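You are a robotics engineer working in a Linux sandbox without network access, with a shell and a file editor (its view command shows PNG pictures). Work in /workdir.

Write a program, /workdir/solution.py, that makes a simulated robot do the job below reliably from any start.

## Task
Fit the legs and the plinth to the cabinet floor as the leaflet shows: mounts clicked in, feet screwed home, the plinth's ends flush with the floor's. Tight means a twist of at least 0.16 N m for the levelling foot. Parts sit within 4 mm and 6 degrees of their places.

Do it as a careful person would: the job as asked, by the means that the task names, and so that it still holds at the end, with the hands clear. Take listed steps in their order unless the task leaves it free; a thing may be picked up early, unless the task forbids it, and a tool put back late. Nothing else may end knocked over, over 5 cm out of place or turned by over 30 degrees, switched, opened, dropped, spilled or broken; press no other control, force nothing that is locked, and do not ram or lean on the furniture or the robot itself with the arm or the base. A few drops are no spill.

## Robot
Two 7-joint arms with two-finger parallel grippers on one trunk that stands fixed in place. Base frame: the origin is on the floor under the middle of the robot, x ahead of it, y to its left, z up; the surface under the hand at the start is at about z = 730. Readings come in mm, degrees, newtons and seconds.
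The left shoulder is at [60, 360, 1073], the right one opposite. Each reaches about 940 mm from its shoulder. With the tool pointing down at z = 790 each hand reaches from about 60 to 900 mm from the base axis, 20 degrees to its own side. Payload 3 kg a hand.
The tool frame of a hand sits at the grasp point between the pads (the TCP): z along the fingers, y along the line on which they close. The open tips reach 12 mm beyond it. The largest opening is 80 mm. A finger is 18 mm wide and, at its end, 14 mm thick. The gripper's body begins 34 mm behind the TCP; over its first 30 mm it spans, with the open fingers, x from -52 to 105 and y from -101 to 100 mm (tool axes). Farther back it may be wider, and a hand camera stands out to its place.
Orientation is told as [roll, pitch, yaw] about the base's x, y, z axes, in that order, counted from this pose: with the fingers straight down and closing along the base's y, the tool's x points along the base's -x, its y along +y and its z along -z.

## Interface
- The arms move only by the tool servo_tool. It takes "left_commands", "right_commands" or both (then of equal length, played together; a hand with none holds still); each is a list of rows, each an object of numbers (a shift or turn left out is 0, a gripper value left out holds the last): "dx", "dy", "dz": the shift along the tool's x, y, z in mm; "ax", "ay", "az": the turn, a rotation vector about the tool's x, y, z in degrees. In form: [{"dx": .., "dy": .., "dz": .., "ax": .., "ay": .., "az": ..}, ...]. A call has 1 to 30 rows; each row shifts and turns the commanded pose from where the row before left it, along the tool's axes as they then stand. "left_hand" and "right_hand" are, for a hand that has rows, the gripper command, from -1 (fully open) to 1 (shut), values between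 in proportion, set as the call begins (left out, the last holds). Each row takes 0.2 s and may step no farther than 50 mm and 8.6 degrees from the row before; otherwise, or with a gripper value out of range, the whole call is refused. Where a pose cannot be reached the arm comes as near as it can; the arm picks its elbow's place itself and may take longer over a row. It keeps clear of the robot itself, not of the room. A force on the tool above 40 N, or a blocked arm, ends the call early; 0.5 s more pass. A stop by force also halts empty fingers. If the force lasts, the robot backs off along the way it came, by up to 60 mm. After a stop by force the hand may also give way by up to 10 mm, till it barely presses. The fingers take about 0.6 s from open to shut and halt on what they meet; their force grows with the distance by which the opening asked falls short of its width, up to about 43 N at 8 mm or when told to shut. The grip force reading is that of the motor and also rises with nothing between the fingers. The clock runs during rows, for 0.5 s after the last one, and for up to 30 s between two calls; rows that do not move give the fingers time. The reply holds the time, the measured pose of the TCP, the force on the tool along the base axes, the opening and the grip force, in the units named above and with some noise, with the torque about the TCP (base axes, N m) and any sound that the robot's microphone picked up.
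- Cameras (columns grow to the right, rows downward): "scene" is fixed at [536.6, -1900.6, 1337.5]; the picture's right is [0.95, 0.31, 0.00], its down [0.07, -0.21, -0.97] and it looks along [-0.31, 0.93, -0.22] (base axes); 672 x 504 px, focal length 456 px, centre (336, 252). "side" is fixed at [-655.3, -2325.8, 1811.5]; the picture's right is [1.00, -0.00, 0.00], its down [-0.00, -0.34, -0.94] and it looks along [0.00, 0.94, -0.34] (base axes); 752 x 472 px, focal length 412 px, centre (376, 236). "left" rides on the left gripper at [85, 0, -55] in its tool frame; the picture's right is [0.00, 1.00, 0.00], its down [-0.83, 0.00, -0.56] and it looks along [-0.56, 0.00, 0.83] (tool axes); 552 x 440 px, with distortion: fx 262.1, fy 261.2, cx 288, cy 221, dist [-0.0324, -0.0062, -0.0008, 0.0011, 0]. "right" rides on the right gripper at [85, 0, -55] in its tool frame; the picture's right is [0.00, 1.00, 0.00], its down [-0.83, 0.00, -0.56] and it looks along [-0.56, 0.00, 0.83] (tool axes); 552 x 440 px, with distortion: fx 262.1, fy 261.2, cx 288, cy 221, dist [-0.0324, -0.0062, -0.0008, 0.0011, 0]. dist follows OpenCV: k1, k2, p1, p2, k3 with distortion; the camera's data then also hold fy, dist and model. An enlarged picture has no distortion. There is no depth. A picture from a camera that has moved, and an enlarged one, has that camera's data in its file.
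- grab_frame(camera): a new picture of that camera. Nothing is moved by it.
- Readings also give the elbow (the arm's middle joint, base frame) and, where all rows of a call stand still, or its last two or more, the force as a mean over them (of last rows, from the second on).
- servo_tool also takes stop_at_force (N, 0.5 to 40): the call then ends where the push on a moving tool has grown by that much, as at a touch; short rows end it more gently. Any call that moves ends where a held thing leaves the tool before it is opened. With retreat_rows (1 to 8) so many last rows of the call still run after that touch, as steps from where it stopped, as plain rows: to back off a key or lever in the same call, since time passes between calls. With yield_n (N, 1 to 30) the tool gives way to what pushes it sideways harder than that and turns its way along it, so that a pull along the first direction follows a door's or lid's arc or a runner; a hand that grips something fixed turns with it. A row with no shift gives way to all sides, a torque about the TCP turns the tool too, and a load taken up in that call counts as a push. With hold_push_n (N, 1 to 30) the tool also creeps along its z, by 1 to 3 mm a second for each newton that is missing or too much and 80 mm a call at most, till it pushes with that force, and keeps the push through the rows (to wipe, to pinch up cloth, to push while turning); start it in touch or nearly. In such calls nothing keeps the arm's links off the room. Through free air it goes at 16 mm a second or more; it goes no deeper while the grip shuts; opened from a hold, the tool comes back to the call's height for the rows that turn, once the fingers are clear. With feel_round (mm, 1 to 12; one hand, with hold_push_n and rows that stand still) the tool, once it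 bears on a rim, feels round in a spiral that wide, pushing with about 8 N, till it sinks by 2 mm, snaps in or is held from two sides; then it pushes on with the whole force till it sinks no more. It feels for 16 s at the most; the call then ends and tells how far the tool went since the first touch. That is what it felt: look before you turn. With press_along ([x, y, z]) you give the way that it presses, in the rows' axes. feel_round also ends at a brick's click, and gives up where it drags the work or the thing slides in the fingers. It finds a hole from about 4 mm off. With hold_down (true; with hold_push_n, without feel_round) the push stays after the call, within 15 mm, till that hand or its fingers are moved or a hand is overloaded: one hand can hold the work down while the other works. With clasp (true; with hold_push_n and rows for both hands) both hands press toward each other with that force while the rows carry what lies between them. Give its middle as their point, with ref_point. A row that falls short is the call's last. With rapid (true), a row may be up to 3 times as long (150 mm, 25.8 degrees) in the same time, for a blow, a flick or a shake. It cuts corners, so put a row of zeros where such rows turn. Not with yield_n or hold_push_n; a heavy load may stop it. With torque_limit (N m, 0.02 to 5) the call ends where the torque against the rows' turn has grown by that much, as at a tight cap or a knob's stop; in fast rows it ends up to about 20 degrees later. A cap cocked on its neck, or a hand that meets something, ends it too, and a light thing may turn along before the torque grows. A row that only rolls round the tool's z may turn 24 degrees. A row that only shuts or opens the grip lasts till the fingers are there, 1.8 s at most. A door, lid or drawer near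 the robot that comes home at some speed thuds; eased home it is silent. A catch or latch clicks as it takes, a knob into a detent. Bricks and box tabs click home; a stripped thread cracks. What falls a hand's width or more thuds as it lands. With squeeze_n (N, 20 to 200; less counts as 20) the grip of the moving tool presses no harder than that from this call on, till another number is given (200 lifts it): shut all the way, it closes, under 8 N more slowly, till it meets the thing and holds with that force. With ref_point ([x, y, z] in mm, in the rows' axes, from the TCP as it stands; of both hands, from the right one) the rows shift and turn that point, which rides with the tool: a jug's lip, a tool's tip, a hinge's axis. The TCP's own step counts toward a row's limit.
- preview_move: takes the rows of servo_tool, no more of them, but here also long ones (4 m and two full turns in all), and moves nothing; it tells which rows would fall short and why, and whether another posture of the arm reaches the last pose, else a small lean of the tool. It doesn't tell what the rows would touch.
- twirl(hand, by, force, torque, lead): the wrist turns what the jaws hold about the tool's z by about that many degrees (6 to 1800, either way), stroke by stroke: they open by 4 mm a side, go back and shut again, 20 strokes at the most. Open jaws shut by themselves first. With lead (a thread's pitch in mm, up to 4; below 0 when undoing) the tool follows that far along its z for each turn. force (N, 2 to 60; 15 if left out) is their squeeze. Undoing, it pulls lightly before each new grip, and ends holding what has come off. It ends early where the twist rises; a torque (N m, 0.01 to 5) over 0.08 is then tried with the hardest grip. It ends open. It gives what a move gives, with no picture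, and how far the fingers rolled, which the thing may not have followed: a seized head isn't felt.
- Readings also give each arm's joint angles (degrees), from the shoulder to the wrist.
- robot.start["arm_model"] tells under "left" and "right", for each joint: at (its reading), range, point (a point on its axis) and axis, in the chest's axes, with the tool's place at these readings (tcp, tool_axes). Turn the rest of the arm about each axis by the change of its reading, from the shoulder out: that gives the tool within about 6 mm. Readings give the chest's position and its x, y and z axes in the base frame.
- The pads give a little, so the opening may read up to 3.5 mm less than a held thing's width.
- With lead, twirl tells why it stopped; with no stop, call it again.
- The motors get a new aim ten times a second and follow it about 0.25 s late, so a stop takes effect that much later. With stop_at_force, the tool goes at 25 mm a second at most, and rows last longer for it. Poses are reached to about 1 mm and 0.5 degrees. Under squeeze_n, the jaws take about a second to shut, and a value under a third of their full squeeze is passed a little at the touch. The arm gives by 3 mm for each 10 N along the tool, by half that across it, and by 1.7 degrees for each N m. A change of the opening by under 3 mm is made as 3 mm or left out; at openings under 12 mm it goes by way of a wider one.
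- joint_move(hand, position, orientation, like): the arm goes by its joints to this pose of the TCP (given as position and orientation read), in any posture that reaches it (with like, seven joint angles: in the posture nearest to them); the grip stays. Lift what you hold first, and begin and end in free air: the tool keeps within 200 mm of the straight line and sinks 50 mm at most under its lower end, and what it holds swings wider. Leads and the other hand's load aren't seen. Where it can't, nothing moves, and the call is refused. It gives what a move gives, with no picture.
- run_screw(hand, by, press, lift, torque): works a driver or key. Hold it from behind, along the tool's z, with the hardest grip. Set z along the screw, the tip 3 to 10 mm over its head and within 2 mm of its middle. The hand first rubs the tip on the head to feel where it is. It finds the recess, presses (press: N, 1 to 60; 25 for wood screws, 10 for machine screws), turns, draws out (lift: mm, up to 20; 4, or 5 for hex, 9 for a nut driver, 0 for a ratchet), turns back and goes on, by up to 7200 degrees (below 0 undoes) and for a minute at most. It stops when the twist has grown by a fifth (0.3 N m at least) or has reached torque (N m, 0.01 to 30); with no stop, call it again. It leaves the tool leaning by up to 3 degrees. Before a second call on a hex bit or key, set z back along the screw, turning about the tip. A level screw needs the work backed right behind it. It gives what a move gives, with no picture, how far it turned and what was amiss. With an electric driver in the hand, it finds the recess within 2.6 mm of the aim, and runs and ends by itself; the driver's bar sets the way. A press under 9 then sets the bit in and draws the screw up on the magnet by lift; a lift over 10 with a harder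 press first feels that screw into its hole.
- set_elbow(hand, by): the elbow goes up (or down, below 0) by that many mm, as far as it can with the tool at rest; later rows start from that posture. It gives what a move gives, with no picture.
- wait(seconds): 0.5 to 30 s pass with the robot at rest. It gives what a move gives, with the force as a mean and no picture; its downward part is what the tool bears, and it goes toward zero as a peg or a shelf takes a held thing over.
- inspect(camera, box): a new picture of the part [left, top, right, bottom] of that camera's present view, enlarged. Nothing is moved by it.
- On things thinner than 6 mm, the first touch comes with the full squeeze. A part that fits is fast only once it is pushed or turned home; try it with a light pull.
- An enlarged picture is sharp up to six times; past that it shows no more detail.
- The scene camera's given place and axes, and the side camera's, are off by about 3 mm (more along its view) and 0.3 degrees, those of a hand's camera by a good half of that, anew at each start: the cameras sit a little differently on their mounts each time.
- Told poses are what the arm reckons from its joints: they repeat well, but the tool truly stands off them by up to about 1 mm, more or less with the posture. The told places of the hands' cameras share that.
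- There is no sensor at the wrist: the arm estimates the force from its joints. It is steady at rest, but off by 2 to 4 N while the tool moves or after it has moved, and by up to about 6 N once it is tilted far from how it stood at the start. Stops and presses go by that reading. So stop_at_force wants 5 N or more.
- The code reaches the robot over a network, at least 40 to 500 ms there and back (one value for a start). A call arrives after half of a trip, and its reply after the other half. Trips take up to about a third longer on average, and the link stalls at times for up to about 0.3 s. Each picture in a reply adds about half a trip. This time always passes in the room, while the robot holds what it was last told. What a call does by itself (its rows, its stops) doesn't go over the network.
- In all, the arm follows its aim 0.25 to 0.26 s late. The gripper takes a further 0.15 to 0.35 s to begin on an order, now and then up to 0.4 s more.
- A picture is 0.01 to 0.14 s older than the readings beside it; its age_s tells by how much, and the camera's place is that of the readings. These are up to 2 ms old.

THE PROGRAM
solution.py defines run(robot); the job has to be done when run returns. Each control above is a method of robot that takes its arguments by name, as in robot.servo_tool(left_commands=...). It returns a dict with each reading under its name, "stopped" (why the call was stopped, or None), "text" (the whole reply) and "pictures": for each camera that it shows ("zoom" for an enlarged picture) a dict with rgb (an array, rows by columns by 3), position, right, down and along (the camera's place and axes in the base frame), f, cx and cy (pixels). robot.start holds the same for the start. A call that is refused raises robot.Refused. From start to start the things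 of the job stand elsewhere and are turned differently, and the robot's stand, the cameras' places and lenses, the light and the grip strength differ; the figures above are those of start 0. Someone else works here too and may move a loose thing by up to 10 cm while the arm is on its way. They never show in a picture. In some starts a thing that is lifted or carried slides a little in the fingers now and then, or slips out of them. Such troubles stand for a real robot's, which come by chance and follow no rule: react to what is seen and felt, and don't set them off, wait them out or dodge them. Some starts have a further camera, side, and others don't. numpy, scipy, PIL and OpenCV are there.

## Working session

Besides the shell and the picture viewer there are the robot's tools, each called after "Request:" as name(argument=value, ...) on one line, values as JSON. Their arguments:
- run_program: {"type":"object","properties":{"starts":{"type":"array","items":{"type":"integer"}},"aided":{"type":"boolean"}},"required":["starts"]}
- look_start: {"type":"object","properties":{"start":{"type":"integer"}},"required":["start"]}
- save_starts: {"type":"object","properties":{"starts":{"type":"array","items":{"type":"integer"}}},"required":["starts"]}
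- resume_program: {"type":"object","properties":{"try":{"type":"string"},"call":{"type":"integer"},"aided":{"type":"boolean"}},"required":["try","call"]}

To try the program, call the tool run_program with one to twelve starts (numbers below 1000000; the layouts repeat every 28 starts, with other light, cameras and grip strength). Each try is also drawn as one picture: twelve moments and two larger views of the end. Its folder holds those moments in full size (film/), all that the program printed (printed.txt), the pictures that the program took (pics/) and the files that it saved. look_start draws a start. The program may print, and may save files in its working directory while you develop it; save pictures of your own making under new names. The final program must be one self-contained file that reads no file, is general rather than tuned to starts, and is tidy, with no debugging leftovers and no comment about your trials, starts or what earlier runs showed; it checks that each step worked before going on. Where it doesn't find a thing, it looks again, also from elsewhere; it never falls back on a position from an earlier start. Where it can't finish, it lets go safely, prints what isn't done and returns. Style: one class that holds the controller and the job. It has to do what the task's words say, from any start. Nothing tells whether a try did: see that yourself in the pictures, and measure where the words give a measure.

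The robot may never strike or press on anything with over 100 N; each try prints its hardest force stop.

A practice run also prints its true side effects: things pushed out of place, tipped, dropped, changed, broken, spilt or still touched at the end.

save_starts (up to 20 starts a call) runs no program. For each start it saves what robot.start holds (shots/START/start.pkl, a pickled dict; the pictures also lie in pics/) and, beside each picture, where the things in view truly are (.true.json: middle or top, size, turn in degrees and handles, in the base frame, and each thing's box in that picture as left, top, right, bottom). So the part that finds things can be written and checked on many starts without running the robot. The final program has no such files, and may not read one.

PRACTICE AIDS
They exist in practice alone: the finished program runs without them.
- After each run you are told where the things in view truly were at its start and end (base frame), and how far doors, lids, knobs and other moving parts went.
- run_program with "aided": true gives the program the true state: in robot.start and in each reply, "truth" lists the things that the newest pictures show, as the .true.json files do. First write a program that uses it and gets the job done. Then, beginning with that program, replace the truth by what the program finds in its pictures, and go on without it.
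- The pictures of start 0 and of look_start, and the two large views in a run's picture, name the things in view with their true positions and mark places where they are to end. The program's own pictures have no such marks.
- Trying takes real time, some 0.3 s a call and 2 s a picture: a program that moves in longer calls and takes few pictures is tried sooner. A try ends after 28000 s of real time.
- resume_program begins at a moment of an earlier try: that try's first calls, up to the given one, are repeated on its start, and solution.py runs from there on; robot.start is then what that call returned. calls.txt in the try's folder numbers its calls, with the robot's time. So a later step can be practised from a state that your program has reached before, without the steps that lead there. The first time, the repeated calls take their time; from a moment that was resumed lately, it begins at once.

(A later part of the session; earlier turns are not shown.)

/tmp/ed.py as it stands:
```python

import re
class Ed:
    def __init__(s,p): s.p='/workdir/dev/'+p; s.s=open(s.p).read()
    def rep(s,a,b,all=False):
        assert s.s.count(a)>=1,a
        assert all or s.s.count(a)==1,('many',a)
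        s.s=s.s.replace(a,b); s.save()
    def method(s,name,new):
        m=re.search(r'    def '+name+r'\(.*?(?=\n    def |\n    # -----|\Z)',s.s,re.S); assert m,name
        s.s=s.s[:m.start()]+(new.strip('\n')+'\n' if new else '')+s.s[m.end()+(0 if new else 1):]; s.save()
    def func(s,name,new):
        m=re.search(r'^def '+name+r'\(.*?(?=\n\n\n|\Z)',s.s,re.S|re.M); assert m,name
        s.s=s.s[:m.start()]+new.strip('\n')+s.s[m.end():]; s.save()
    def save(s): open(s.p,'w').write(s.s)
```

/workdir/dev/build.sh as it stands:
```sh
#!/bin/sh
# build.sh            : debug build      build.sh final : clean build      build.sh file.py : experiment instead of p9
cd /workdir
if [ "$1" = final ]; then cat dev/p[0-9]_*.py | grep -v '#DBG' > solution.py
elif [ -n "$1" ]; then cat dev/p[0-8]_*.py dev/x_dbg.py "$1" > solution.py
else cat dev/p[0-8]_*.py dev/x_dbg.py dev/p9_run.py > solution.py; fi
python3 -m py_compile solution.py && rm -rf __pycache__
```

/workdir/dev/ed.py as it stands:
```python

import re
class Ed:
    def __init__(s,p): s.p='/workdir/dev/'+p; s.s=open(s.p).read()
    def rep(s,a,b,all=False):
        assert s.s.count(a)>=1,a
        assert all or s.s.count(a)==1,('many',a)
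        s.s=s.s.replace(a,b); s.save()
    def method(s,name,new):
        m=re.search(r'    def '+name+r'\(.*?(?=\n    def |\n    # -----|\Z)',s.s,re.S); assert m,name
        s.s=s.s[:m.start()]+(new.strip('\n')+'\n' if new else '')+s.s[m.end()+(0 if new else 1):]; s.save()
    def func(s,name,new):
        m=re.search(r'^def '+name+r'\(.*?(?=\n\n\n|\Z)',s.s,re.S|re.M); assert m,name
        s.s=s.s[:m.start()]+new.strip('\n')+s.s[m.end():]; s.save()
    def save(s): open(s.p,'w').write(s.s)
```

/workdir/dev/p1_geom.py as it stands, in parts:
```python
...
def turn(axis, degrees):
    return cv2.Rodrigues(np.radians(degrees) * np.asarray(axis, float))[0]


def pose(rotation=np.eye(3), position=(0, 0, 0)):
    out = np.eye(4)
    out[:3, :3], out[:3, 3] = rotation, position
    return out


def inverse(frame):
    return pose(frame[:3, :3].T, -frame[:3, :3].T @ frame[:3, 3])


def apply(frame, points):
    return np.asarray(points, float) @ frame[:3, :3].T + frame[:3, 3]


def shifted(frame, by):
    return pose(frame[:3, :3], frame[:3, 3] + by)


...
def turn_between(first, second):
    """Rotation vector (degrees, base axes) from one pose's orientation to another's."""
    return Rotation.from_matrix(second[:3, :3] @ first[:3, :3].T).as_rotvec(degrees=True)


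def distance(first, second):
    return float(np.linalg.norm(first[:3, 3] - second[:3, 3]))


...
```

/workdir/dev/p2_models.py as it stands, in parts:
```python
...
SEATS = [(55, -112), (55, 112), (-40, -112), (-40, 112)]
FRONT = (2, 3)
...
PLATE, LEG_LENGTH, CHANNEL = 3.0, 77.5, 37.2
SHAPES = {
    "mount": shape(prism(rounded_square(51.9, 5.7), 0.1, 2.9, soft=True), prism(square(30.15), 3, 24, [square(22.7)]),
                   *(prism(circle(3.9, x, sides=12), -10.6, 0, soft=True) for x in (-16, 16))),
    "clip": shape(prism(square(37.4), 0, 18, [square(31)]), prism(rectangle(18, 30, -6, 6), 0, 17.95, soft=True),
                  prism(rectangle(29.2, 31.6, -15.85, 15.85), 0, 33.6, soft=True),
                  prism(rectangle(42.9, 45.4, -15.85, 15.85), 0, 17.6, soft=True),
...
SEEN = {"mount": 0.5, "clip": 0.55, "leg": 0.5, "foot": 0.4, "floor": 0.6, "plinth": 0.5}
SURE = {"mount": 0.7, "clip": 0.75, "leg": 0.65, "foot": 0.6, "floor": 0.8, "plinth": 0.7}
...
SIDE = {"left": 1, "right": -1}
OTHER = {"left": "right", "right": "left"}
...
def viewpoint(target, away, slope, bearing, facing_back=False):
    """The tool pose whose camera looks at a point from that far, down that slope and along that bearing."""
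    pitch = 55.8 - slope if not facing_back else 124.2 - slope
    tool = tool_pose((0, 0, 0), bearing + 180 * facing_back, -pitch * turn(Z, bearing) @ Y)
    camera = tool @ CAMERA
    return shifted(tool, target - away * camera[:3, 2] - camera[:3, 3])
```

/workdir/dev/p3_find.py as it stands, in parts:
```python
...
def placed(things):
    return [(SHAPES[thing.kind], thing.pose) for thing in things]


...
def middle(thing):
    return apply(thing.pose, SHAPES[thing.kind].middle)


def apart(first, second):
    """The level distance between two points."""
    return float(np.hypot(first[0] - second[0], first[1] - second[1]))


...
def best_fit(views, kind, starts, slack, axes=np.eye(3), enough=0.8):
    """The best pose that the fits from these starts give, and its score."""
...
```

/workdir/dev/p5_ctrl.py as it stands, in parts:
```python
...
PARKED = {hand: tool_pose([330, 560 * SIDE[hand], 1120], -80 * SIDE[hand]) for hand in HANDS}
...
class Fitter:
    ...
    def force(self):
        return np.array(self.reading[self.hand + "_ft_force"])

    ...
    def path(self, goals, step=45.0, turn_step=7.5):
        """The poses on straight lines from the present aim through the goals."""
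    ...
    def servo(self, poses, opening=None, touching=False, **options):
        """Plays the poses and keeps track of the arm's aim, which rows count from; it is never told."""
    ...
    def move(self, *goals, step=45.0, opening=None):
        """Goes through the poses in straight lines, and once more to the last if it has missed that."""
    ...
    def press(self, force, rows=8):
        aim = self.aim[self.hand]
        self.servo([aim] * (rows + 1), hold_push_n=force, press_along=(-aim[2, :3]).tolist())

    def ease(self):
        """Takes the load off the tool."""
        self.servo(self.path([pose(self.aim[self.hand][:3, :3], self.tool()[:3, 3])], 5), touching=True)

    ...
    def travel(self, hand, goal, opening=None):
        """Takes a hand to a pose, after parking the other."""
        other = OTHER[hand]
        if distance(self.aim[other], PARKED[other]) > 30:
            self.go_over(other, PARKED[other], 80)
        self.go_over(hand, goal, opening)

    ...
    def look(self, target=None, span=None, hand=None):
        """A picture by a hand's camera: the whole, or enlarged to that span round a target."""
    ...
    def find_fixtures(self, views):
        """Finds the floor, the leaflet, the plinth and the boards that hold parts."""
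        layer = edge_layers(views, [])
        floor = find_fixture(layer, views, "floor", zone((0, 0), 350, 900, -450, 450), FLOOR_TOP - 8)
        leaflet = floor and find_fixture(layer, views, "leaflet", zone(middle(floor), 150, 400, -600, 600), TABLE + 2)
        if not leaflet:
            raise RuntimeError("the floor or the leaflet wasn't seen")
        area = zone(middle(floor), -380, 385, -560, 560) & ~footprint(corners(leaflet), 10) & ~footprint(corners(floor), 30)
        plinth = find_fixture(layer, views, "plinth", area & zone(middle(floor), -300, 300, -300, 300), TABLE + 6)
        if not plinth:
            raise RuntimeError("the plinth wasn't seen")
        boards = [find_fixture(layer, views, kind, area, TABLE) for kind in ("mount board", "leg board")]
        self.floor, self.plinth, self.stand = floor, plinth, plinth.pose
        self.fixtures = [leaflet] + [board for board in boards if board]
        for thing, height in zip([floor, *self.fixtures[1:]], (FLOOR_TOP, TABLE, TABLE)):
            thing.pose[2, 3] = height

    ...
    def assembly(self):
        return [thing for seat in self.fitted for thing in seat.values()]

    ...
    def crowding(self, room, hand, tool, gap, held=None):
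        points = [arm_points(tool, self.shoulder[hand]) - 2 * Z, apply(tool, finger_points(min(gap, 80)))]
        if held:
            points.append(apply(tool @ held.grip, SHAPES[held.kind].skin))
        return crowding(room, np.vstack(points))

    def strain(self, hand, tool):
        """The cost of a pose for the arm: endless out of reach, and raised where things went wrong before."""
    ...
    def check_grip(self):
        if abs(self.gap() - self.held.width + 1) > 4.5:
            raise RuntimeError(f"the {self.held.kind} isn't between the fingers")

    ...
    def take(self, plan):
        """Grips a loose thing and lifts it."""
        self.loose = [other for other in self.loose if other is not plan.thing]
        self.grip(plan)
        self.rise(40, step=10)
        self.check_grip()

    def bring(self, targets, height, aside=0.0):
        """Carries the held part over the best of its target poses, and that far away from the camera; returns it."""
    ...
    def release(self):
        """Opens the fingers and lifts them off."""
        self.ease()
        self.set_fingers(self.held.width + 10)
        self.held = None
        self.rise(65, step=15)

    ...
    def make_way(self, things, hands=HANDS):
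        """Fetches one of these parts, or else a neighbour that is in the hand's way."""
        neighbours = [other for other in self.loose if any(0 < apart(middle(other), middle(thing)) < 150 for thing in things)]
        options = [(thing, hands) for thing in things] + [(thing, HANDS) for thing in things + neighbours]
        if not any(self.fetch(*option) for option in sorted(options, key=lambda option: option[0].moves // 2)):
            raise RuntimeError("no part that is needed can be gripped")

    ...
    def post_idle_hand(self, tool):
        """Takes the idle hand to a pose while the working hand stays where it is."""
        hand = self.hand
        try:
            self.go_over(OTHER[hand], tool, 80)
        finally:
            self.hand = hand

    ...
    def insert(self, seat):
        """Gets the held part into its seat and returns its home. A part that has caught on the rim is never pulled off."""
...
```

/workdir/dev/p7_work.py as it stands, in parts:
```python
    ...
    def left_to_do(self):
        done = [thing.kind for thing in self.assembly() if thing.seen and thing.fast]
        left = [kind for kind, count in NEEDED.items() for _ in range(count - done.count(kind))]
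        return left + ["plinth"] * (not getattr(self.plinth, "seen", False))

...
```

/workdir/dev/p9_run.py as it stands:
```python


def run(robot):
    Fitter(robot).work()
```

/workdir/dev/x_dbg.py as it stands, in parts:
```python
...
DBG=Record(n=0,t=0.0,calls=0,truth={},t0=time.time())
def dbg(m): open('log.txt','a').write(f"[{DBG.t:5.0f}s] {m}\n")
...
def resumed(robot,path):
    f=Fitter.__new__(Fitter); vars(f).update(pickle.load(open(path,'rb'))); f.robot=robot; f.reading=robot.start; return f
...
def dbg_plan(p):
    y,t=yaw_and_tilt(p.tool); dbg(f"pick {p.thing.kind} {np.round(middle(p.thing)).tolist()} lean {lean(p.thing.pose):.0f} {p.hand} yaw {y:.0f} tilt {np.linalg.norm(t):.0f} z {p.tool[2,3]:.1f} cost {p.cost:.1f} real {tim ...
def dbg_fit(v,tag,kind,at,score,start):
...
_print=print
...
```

View /tmp/m.png

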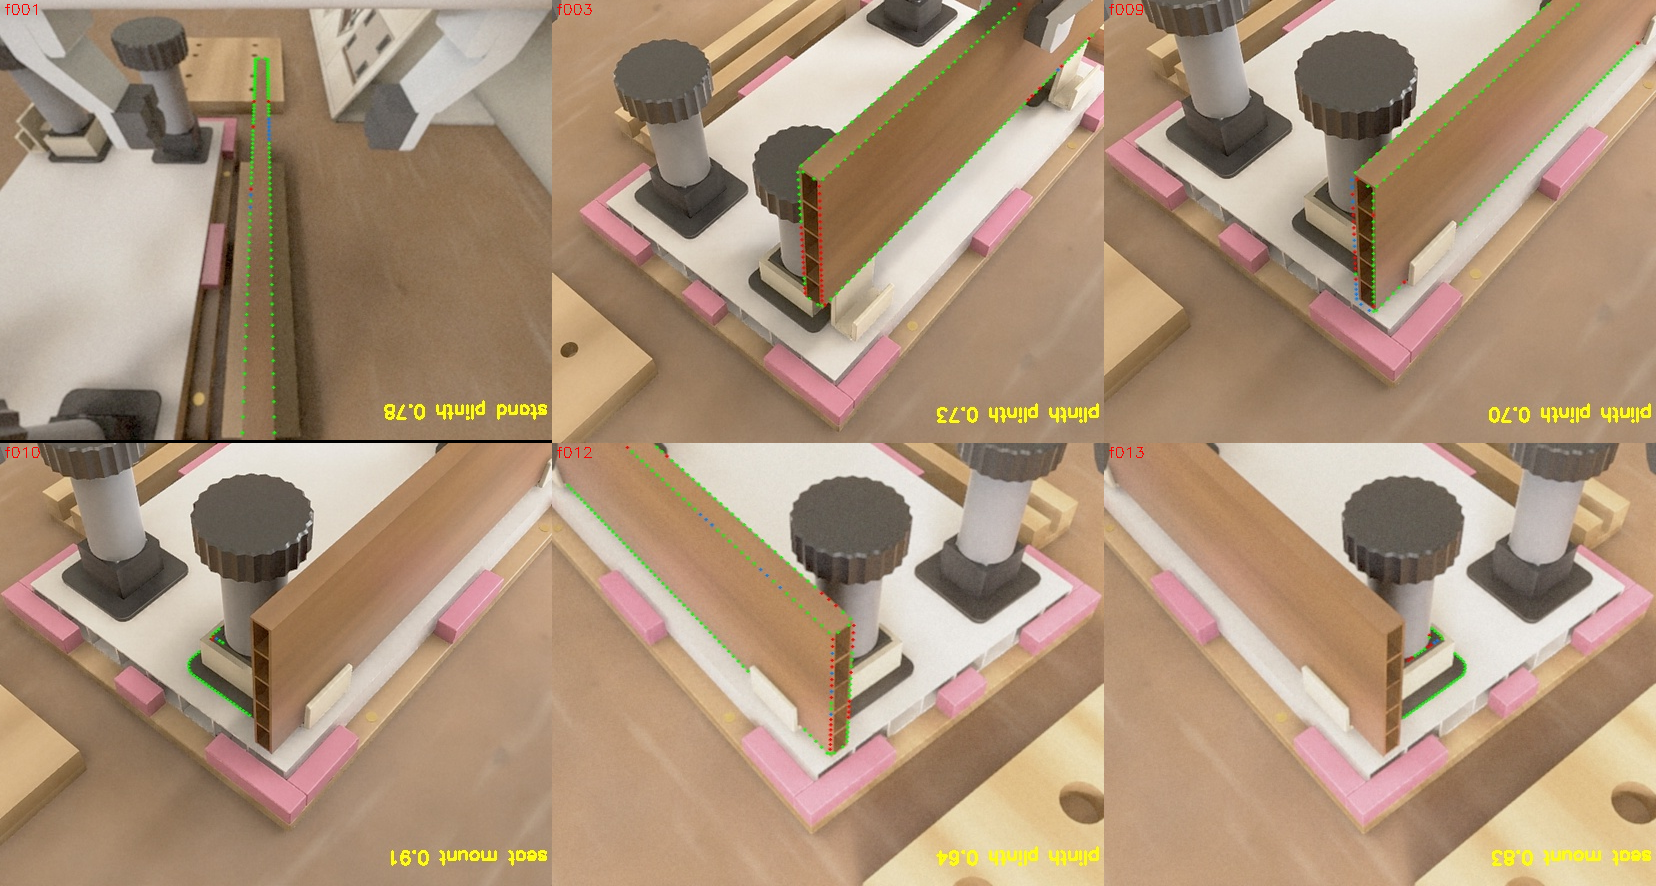

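```bash
cd /workdir && cat > dev/p6_plinth.py <<'E'

    # ------------------------------------------------------------ the plinth

    def plinth_homes(self):
        centre = np.mean([self.fitted[seat]["mount"].pose[:3, 3] for seat in FRONT], 0)
        return [pose(self.floor.pose[:3, :3], centre) @ pose(turn(Z, yaw), (-CHANNEL, 0, PLATE + 3.1)) for yaw in (0, 180)]

    def see_plinth(self, expected):
        """The plinth's pose at the clips, by how it stands to one of them in the idle hand's pictures from the front."""
        viewer, room = OTHER[self.hand], self.room()
        along = max(SEATS[seat][1] * SIDE[viewer] for seat in FRONT) * SIDE[viewer]
        clip = self.plinth_homes()[0] @ pose(turn(Z, 180), (CHANNEL, along, -3.1))
        target = np.r_[clip[0, 3] - CHANNEL, clip[1, 3] + 20 * SIDE[viewer], (clip[2, 3] + expected[2, 3]) / 2 + 35]
        options = [(bearing / 15 + slope / 30 + away / 200, viewpoint(target, away, slope, -bearing * SIDE[viewer]))
                   for slope, bearing, away in product((35, 45, 55, 65), (22, 32, 45), (330, 400))]
        pivot = pose(position=69 * Z)
        starts = [shifted(expected, [0, dy, dz]) @ pivot @ pose(turn(X, swing)) @ inverse(pivot)
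                  for swing in (0, 3, -3, 7, -7, 12, -12) for dy, dz in ((0, 0), (7, 0), (-7, 0), (0, 7), (0, -7))]
        for _ in range(3):
            tool = min(options, key=lambda option: option[0] + self.strain(viewer, option[1])
                       + 3 * self.crowding(room, viewer, option[1], 80))[1]
            self.post_idle_hand(tool)
            wide, close = self.look(hand=viewer), self.look(target, 170, viewer)
            hands = close.blockers
            wide.blockers = close.blockers = hands + placed(self.fitted[seat]["clip"] for seat in FRONT)
            at, score = best_fit([wide, close], "plinth", starts, [5, 0.2, 0.1, 0.02, 6, 6], enough=SURE["plinth"])
            for view in (wide, close): dbg_fit(view, "plinth", "plinth", at, score, expected)  #DBG
            close.blockers = hands + [(SHAPES["plinth"], at)] + placed(thing for thing in self.assembly() if thing.kind != "clip")
            seen, sure = best_fit([close], "clip", [shifted(clip, dy * Y) for dy in (0, 3, -3)], [0.02] * 4 + [3, 3])
            dbg_fit(close, "plinth", "clip", seen, sure, clip)  #DBG
            if score > SEEN["plinth"] and sure > SEEN["clip"]:
                return shifted(at, (clip - seen)[:3, 3])
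            self.setbacks.append(tool)
        raise RuntimeError("the plinth wasn't seen at its clips")

    def plinth_misses(self, at):
        """How far the plinth stands out along the floor, and how far its higher end lies above the channel's bottom."""
        ends = apply(inverse(self.plinth_homes()[0]) @ at, [[0, -150, 0], [0, 150, 0]])
        dbg(f"plinth misses {np.round(ends - [[0, y, 0] for y in np.sign(ends[:, 1]) * 150], 1).tolist()}")  #DBG
        return ends[:, 1].mean(), ends[:, 2].max()

    def take_plinth(self):
        """Looks at the plinth from just above it and lifts it out of its stand, or out of the clips."""
        plinth, homes = self.plinth, self.plinth_homes()
        room = self.room([plinth])
        plan = self.plan(plinth, homes, 46, room=room)
        if plan:
            dbg_plan(plan)  #DBG
            self.travel(plan.hand, shifted(plan.tool, 65 * plan.back), 80)
            view = self.look()
            starts = [plinth.pose @ pose(position=across * X) for across in (0, 4, -4, 8, -8)]
            at, score = best_fit([view], "plinth", starts, [0.05, 0.05, 1, 3, 3, 0.5], enough=SURE["plinth"])
            dbg_fit(view, "stand", "plinth", at, score, plinth.pose)  #DBG
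            if score < SEEN["plinth"]:
                self.setbacks.append(plan.tool)
                raise RuntimeError("the plinth isn't where it was")
            plinth.pose, self.stand = at, self.stand if plinth.in_clips else at
            plan = self.plan(plinth, homes, 46, like=plan.tool, room=room)
        if not plan:
            return self.make_way([thing for thing in self.loose if apart(middle(thing), middle(plinth)) < 250])
        self.take(plan)

    def see_held_plinth(self):
        """Updates the held plinth's pose in the hand; True if it is as expected."""
        plinth, grip = self.held, self.held.grip
        seen = inverse(self.tool()) @ self.see_plinth(self.tool() @ grip)
        swing = turn_between(grip, seen)[1]
        plinth.grip = pose(turn(Y, swing) @ grip[:3, :3], [seen[0, 3], grip[1, 3], seen[2, 3]])
        dbg(f"plinth in hand {np.round((seen - grip)[:3, 3], 1)} {np.round(turn_between(grip, seen), 1)}")  #DBG
        return distance(grip, plinth.grip) < 3 and abs(swing) < 1

    def set_plinth(self):
        """Leans the held plinth against the clips' tall backs, which lines it up with their channels, and pushes it down."""
        plinth, back = self.held, self.floor.pose[:3, 0]
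        home = self.bring(self.plinth_homes(), 58)
        for attempt in range(4):
            for _ in range(3):
                steady = self.see_held_plinth()
                goal = home @ inverse(plinth.grip)
                self.move(shifted(goal, 45 * Z - 5 * back), step=10)
                if steady:
                    break
            self.move(shifted(goal, 23 * Z - 5 * back), step=4)
            for height in (23, 8):
                self.servo(self.path([shifted(goal, height * Z + (4 + attempt) * back)], 1.5), touching=True)
                dbg(f"plinth {height} {np.round((self.tool() - goal)[:3, 3], 1)} {np.round(turn_between(goal, self.tool()), 1)} {self.force()}")  #DBG
            self.ease()
            self.press(30, 14)
            dbg(f"plinth pressed {np.round((self.tool() - goal)[:3, 3], 1)} {np.round(turn_between(goal, self.tool()), 1)} {self.force()}")  #DBG
            self.ease()
            self.check_grip()
            self.see_held_plinth()
            along, high = self.plinth_misses(self.tool() @ plinth.grip)
            if abs(along) < 2.2 and high < 3:
                plinth.pose, plinth.in_clips = shifted(home, along * self.floor.pose[:3, 1]), True
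                return self.release()
            self.move(shifted(goal, 45 * Z), step=4)
        raise RuntimeError("the plinth didn't go into its clips")

    def fit_plinth(self):
        """One try to fit the plinth, and a look whether it sits right with the hand off it."""
        plinth = self.plinth
        if plinth.in_clips:
            plinth.pose = self.see_plinth(plinth.pose)
            along, high = self.plinth_misses(plinth.pose)
            plinth.seen = abs(along) < 2.8 and high < 3.3
        if not plinth.seen:
            self.take_plinth()
            if self.held:
                self.set_plinth()
E
python3 - <<'E'
import sys; sys.path.insert(0,'/workdir/dev')
from ed import Ed
e=Ed('p5_ctrl.py')
e.rep('''        self.floor, self.plinth, self.stand = floor, plinth, plinth.pose
''','''        self.floor, self.plinth, self.stand = floor, plinth, plinth.pose
        plinth.in_clips = plinth.seen = False
''')
e=Ed('p7_work.py'); e.rep('(not getattr(self.plinth, "seen", False))','(not (self.plinth and self.plinth.seen))')
E
cat > dev/e12.py <<'E'


def run(robot):
    f = resumed(robot, '/workdir/runs/018_start20/state_0982.3.pkl')
    f.plinth.seen = f.plinth.in_clips = False
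    try:
        f.fit_plinth(); f.fit_plinth(); f.travel(OTHER[f.hand], PARKED[OTHER[f.hand]]); f.fit_plinth()
    finally:
        _print(open('log.txt').read()[-5000:])
E
dev/build.sh dev/e12.py; grep -n -B4 -A1 "no free way" runs/018_start25/log.txt | cut -c1-170 | head -30; grep -v "^.\{8\}  f" runs/018_start1/log.txt | cut -c1-330 | head -24
```

```text
11-[  120s]   f005 fitted mount 0.89 d[0.6, -0.1, -1.3] r[0.0, 0.3, -0.1]
12-[  120s] pick mount [706.0, 58.0, 755.0] lean 0 left yaw -83 tilt 0 z 765.6 cost 1.3 real 150
13-[  132s]   f006 examine mount 0.89 d[-0.3, 0.2, -0.6] r[0.1, 0.1, -0.1]
14-[  148s]   f007 pegs 0.02 0.91 mount 0.84 d[2.7, 1.2, -0.3] r[5.4, 30.3, 84.3]
15:[  148s] Setback: no free way for the hand.
16-[  215s] floor [588.4, -151.4, 756.0] yaw -0.0 lean 0.0 plinth [742.3, -158.1, 737.1] yaw 3.1 lean 0.0
17-[  215s] clip(374,118,748;0.31) clip(594,274,748;0.26) foot(491,-596,748,l38;0.44) foot(400,-92,744;0.44) foot(843,-395,745;0.43) foot(612,-507,746,l37;0.19) leg(905,-
18-[  215s] pick mount [291.0, -97.0, 748.0] lean 0 left yaw -100 tilt 0 z 758.5 cost 0.8 real 229
19-[  234s]   f008 examine mount 0.95 d[-1.7, -1.9, 0.1] r[0.1, -0.2, 0.1]
20-[  249s]   f009 pegs 0.90 0.03 mount 0.86 d[4.3, 3.4, 0.1] r[0.0, 0.2, -0.2]
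21:[  249s] Setback: no free way for the hand.
22-[  316s] floor [588.4, -151.4, 756.0] yaw -0.0 lean 0.0 plinth [742.3, -158.1, 737.1] yaw 3.1 lean 0.0
23-[  316s] clip(374,118,748;0.31) clip(594,274,748;0.26) foot(400,-92,744;0.44) foot(843,-395,745;0.43) foot(488,-594,746;0.35) foot(612,-507,746,l37;0.19) leg(375,-169,
24-[  316s] pick mount [293.0, -94.0, 747.0] lean 0 left yaw -100 tilt 0 z 758.0 cost 0.8 real 311
25-[  335s]   f010 examine mount 0.92 d[-0.7, -2.1, 0.8] r[0.0, -0.1, -0.4]
26-[  350s]   f011 pegs 0.81 0.05 mount 0.73 d[4.0, -1.5, 2.3] r[-0.3, -0.4, -0.9]
27:[  350s] Setback: no free way for the hand.
28-[  417s] floor [588.4, -151.4, 756.0] yaw -0.0 lean 0.0 plinth [742.3, -158.1, 737.1] yaw 3.1 lean 0.0
29-[  417s] clip(374,118,748;0.31) clip(594,274,748;0.26) foot(843,-395,745;0.43) foot(400,-92,744;0.44) foot(488,-594,746;0.35) foot(612,-507,746,l37;0.19) leg(375,-169,
30-[  417s] pick mount [294.0, -96.0, 748.0] lean 0 left yaw -99 tilt 0 z 758.5 cost 0.8 real 392
31-[  436s]   f012 examine mount 0.92 d[-1.0, -1.4, 0.4] r[0.1, -0.2, -0.5]
32-[  451s]   f013 pegs 0.88 0.02 mount 0.82 d[4.2, 3.3, 0.5] r[0.4, 0.1, -0.6]
33:[  451s] Setback: no free way for the hand.
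34-[  519s] floor [588.4, -151.4, 756.0] yaw -0.0 lean 0.0 plinth [742.3, -158.1, 737.1] yaw 3.1 lean 0.0
[   50s] floor [687.8, -97.9, 756.0] yaw 0.0 lean 0.0 plinth [820.2, -112.6, 735.6] yaw 1.0 lean 0.0
[   50s] clip(485,111,747;0.28) clip(498,206,748;0.26) foot(483,-430,745;0.38) foot(518,-112,744;0.35) foot(496,-212,744;0.34) foot(598,-504,744;0.33) leg(924,-234,771;0.38) leg(777,-478,770;0.33) leg(435,-286,770;0.24) leg(539,-322,770;0.22) mount(740,230,754;0.32) mount(822,140,754;0.29) mount(663,358,748;0.25) mount(686,100,7
[   50s] pick mount [740.0, 230.0, 754.0] lean 0 left yaw -90 tilt 0 z 765.0 cost 0.8 real 78
[   79s]   f001 examine mount 0.88 d[-0.4, -2.9, -0.9] r[0.1, 0.2, -1.0]
[   94s]   f002 held mount 0.93 d[0.2, -0.7, -0.7] r[0.2, 0.3, -0.0]
[  104s]   f003 examine mount 0.86 d[-0.3, 0.3, -0.6] r[0.0, -0.1, 0.1]
[  104s] pick mount [370.0, 69.0, 747.0] lean 0 right yaw 90 tilt 0 z 758.1 cost 0.8 real 126
[  115s]   f004 examine mount 0.92 d[1.4, -1.1, 1.4] r[-0.2, -0.2, -0.2]
[  127s]   f005 pegs 0.13 0.80 mount 0.80 d[-0.9, -1.5, -0.2] r[5.5, -30.4, 84.4]
[  132s]   f006 held mount 0.87 d[0.9, -0.1, 1.4] r[-0.4, 0.3, -0.0]
[  132s]   f007 seat floor 0.95 d[-0.2, -4.4, 1.6] r[-0.0, -0.0, -0.1]
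[  138s] touch at 0.64 (rim 10.6)
[  141s]   servo_tool right [646.5, -213.2, 772.9] F[-10.1, -2.6, 28.4] gap 30.1 snap 
[  141s] pressed [-0.05  1.08 -0.86] snap
[  147s]   f008 fitted mount 0.92 d[0.4, 0.2, -1.2] r[-0.3, -0.0, 0.0]
[  147s] pick mount [822.0, 140.0, 754.0] lean 0 left yaw 179 tilt 53 z 767.6 cost 6.8 real 172
[  158s]   f009 examine mount 0.93 d[-0.0, -1.2, -1.2] r[0.1, -0.0, -0.2]
[  175s]   f010 held mount 0.86 d[0.4, 0.3, -0.3] r[0.2, 0.1, -0.1]
[  186s]   f011 examine mount 0.78 d[-0.4, -0.8, -0.9] r[-0.0, 0.0, 0.1]
[  186s] pick mount [365.0, 140.0, 747.0] lean 0 right yaw 90 tilt 0 z 758.1 cost 0.8 real 203
[  196s]   f012 examine mount 0.92 d[1.2, -1.4, 1.0] r[-0.3, -0.2, -0.2]
[  209s]   f013 pegs 0.01 0.77 mount 0.75 d[-1.0, -0.7, 0.1] r[5.8, -30.1, 84.2]
[  214s]   f014 held mount 0.87 d[-0.5, -0.7, 1.6] r[-0.4, 0.3, 0.0]
[  214s]   f015 seat floor 0.98 d[-3.5, -4.0, 1.7] r[-0.0, 0.0, 0.0]
```

Request:
resume_program(try="018_start20", call=401, aided=true)

```text
start 20: the program ran to its end; ended at 1031 s after 39 calls; force stops 0; side effects: none; picture: runs/028_start20/film.png
truly, at the start (base frame, mm): cabinet leg middle [904.0, -201.0, 769.0], turned -90.0 degrees; cabinet leg middle [842.0, -41.0, 769.0], turned 73.0 degrees; cabinet leg middle [779.0, -184.0, 769.0], turned -37.0 degrees; cabinet leg middle [423.0, -252.0, 769.0], turned -112.0 degrees; plinth clip middle [495.0, 289.0, 747.0], turned -149.0 degrees; plinth clip middle [519.0, 196.0, 747.0], turned 169.0 degrees; plinth board middle [718.0, -56.0, 778.0], turned -89.0 degrees; leg mount middle [615.0, 414.0, 747.0], turned 27.0 degrees; levelling foot middle [454.0, -178.0, 744.0], turned 106.0 degrees; leg mount middle [390.0, -81.0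, 747.0], turned 23.0 degrees; levelling foot middle [597.0, -493.0, 744.0], turned 48.0 degrees; leg mount middle [433.0, 148.0, 747.0], turned -25.0 degrees; levelling foot middle [825.0, -332.0, 744.0], turned 83.0 degrees; leg mount middle [824.0, 32.0, 747.0], turned 88.0 degrees; levelling foot middle [501.0, -431.0, 746.0], turned -3.0 degrees; cabinet floor middle [586.0, -50.0, 747.0], turned -90.0 degrees
truly, at the end (base frame, mm): cabinet leg middle [546.0, 62.0, 798.0], turned 0.0 degrees; cabinet leg middle [547.0, -162.0, 798.0], turned 90.0 degrees; cabinet leg middle [642.0, -162.0, 798.0], turned 0.0 degrees; cabinet leg middle [642.0, 62.0, 798.0], turned -89.0 degrees; plinth clip middle [534.0, 62.0, 776.0], turned -90.0 degrees; plinth clip middle [534.0, -162.0, 776.0], turned -90.0 degrees; plinth board middle [510.0, -49.0, 804.0], turned -90.0 degrees; leg mount middle [641.0, 62.0, 763.0], turned 90.0 degrees; levelling foot middle [642.0, 62.0, 838.0], turned 126.0 degrees; leg mount middle [642.0, -162.0, 763.0], turned -90.0 degrees; levelling foot middle [642.0, -162.0, 838.0], turned 93.0 degrees; leg mount middle [546.0, -162.0, 763.0], turned -90.0 degrees; levelling foot middle [547.0, -162.0, 838.0], turned 100.0 degrees; leg mount middle [546.0, 62.0, 763.0], turned 90.0 degrees; levelling foot middle [546.0, 62.0, 838.0], turned 155.0 degrees; electric cross screwdriver middle [591.0, 614.0, 889.0], turned 0.0 degrees
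[    0s] pick plinth [720.0, -54.0, 778.0] lean 0 right yaw 91 tilt 0 z 804.8 cost 0.0 real 0
[  985s]   f001 stand plinth 0.76 d[-1.3, -1.3, 0.0] r[-0.0, -0.0, -0.1]
[  999s]   f002 plinth plinth 0.67 d[0.0, -1.5, 3.8] r[-0.1, -0.2, -0.1]
[  999s]   f003 plinth plinth 0.67 d[0.0, -1.5, 3.8] r[-0.1, -0.2, -0.1]
[  999s]   f004 plinth clip 0.71 d[-0.0, -0.7, 1.4] r[0.0, -0.0, -0.0]
[  999s] plinth in hand [ 0.8 -0.1 -2.3] [0.2 0.1 0.1]
[ 1005s] plinth 23 [ 2.   0.2 21.9] [-0.3  0.8  0.1] [-3.4  1.6 -0.5]
[ 1008s] plinth 8 [1.7 0.8 7.5] [-0.3  0.7  0.1] [-6.2  1.6 -0.1]
[ 1012s] plinth pressed [1.3 1.4 0.4] [-0.1  0.2 -0. ] [-12.3  -6.6  28.8]
[ 1014s]   f005 plinth plinth 0.72 d[-0.0, -1.6, 0.4] r[-0.0, 0.3, -0.0]
[ 1014s]   f006 plinth plinth 0.72 d[-0.0, -1.6, 0.4] r[-0.0, 0.3, -0.0]
[ 1014s]   f007 plinth clip 0.94 d[-0.0, -0.9, 1.2] r[0.0, -0.0, -0.0]
[ 1014s] plinth in hand [0.7 0.2 0.8] [-0.3  0.   0. ]
[ 1014s] plinth misses [[0.7, 0.9, -0.2], [0.8, 0.9, -1.2]]
[ 1020s]   f008 plinth plinth 0.79 d[0.0, -0.9, 0.9] r[-0.1, -0.2, -0.1]
[ 1020s]   f009 plinth plinth 0.79 d[0.0, -0.9, 0.9] r[-0.1, -0.2, -0.1]
[ 1020s]   f010 plinth clip 0.89 d[-0.0, -1.0, 1.3] r[0.0, -0.0, -0.0]
[ 1020s] plinth misses [[-0.1, 0.9, 0.0], [0.4, 0.9, -0.7]]
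[ 1031s]   f011 plinth plinth 0.72 d[-0.0, -0.0, -2.1] r[0.1, -0.1, 0.1]
[ 1031s]   f012 plinth plinth 0.72 d[-0.0, -0.0, -2.1] r[0.1, -0.1, 0.1]
[ 1031s]   f013 plinth clip 0.88 d[-0.0, 0.0, -2.3] r[-0.0, -0.0, 0.0]
[ 1031s] plinth misses [[0.3, 0.9, -0.1], [0.2, 0.9, -0.2]]
```

```bash
cd /workdir && wc -l dev/p*.py && cat dev/build.sh
```

```text
  258 dev/p1_geom.py
   92 dev/p2_models.py
  183 dev/p3_find.py
  109 dev/p4_plan.py
  743 dev/p5_ctrl.py
  110 dev/p6_plinth.py
   49 dev/p7_work.py
    4 dev/p9_run.py
 1548 total
#!/bin/sh
# build.sh            : debug build      build.sh final : clean build      build.sh file.py : experiment instead of p9
cd /workdir
if [ "$1" = final ]; then cat dev/p[0-9]_*.py | grep -v '#DBG' > solution.py
elif [ -n "$1" ]; then cat dev/p[0-8]_*.py dev/x_dbg.py "$1" > solution.py
else cat dev/p[0-8]_*.py dev/x_dbg.py dev/p9_run.py > solution.py; fi
python3 -m py_compile solution.py && rm -rf __pycache__
```

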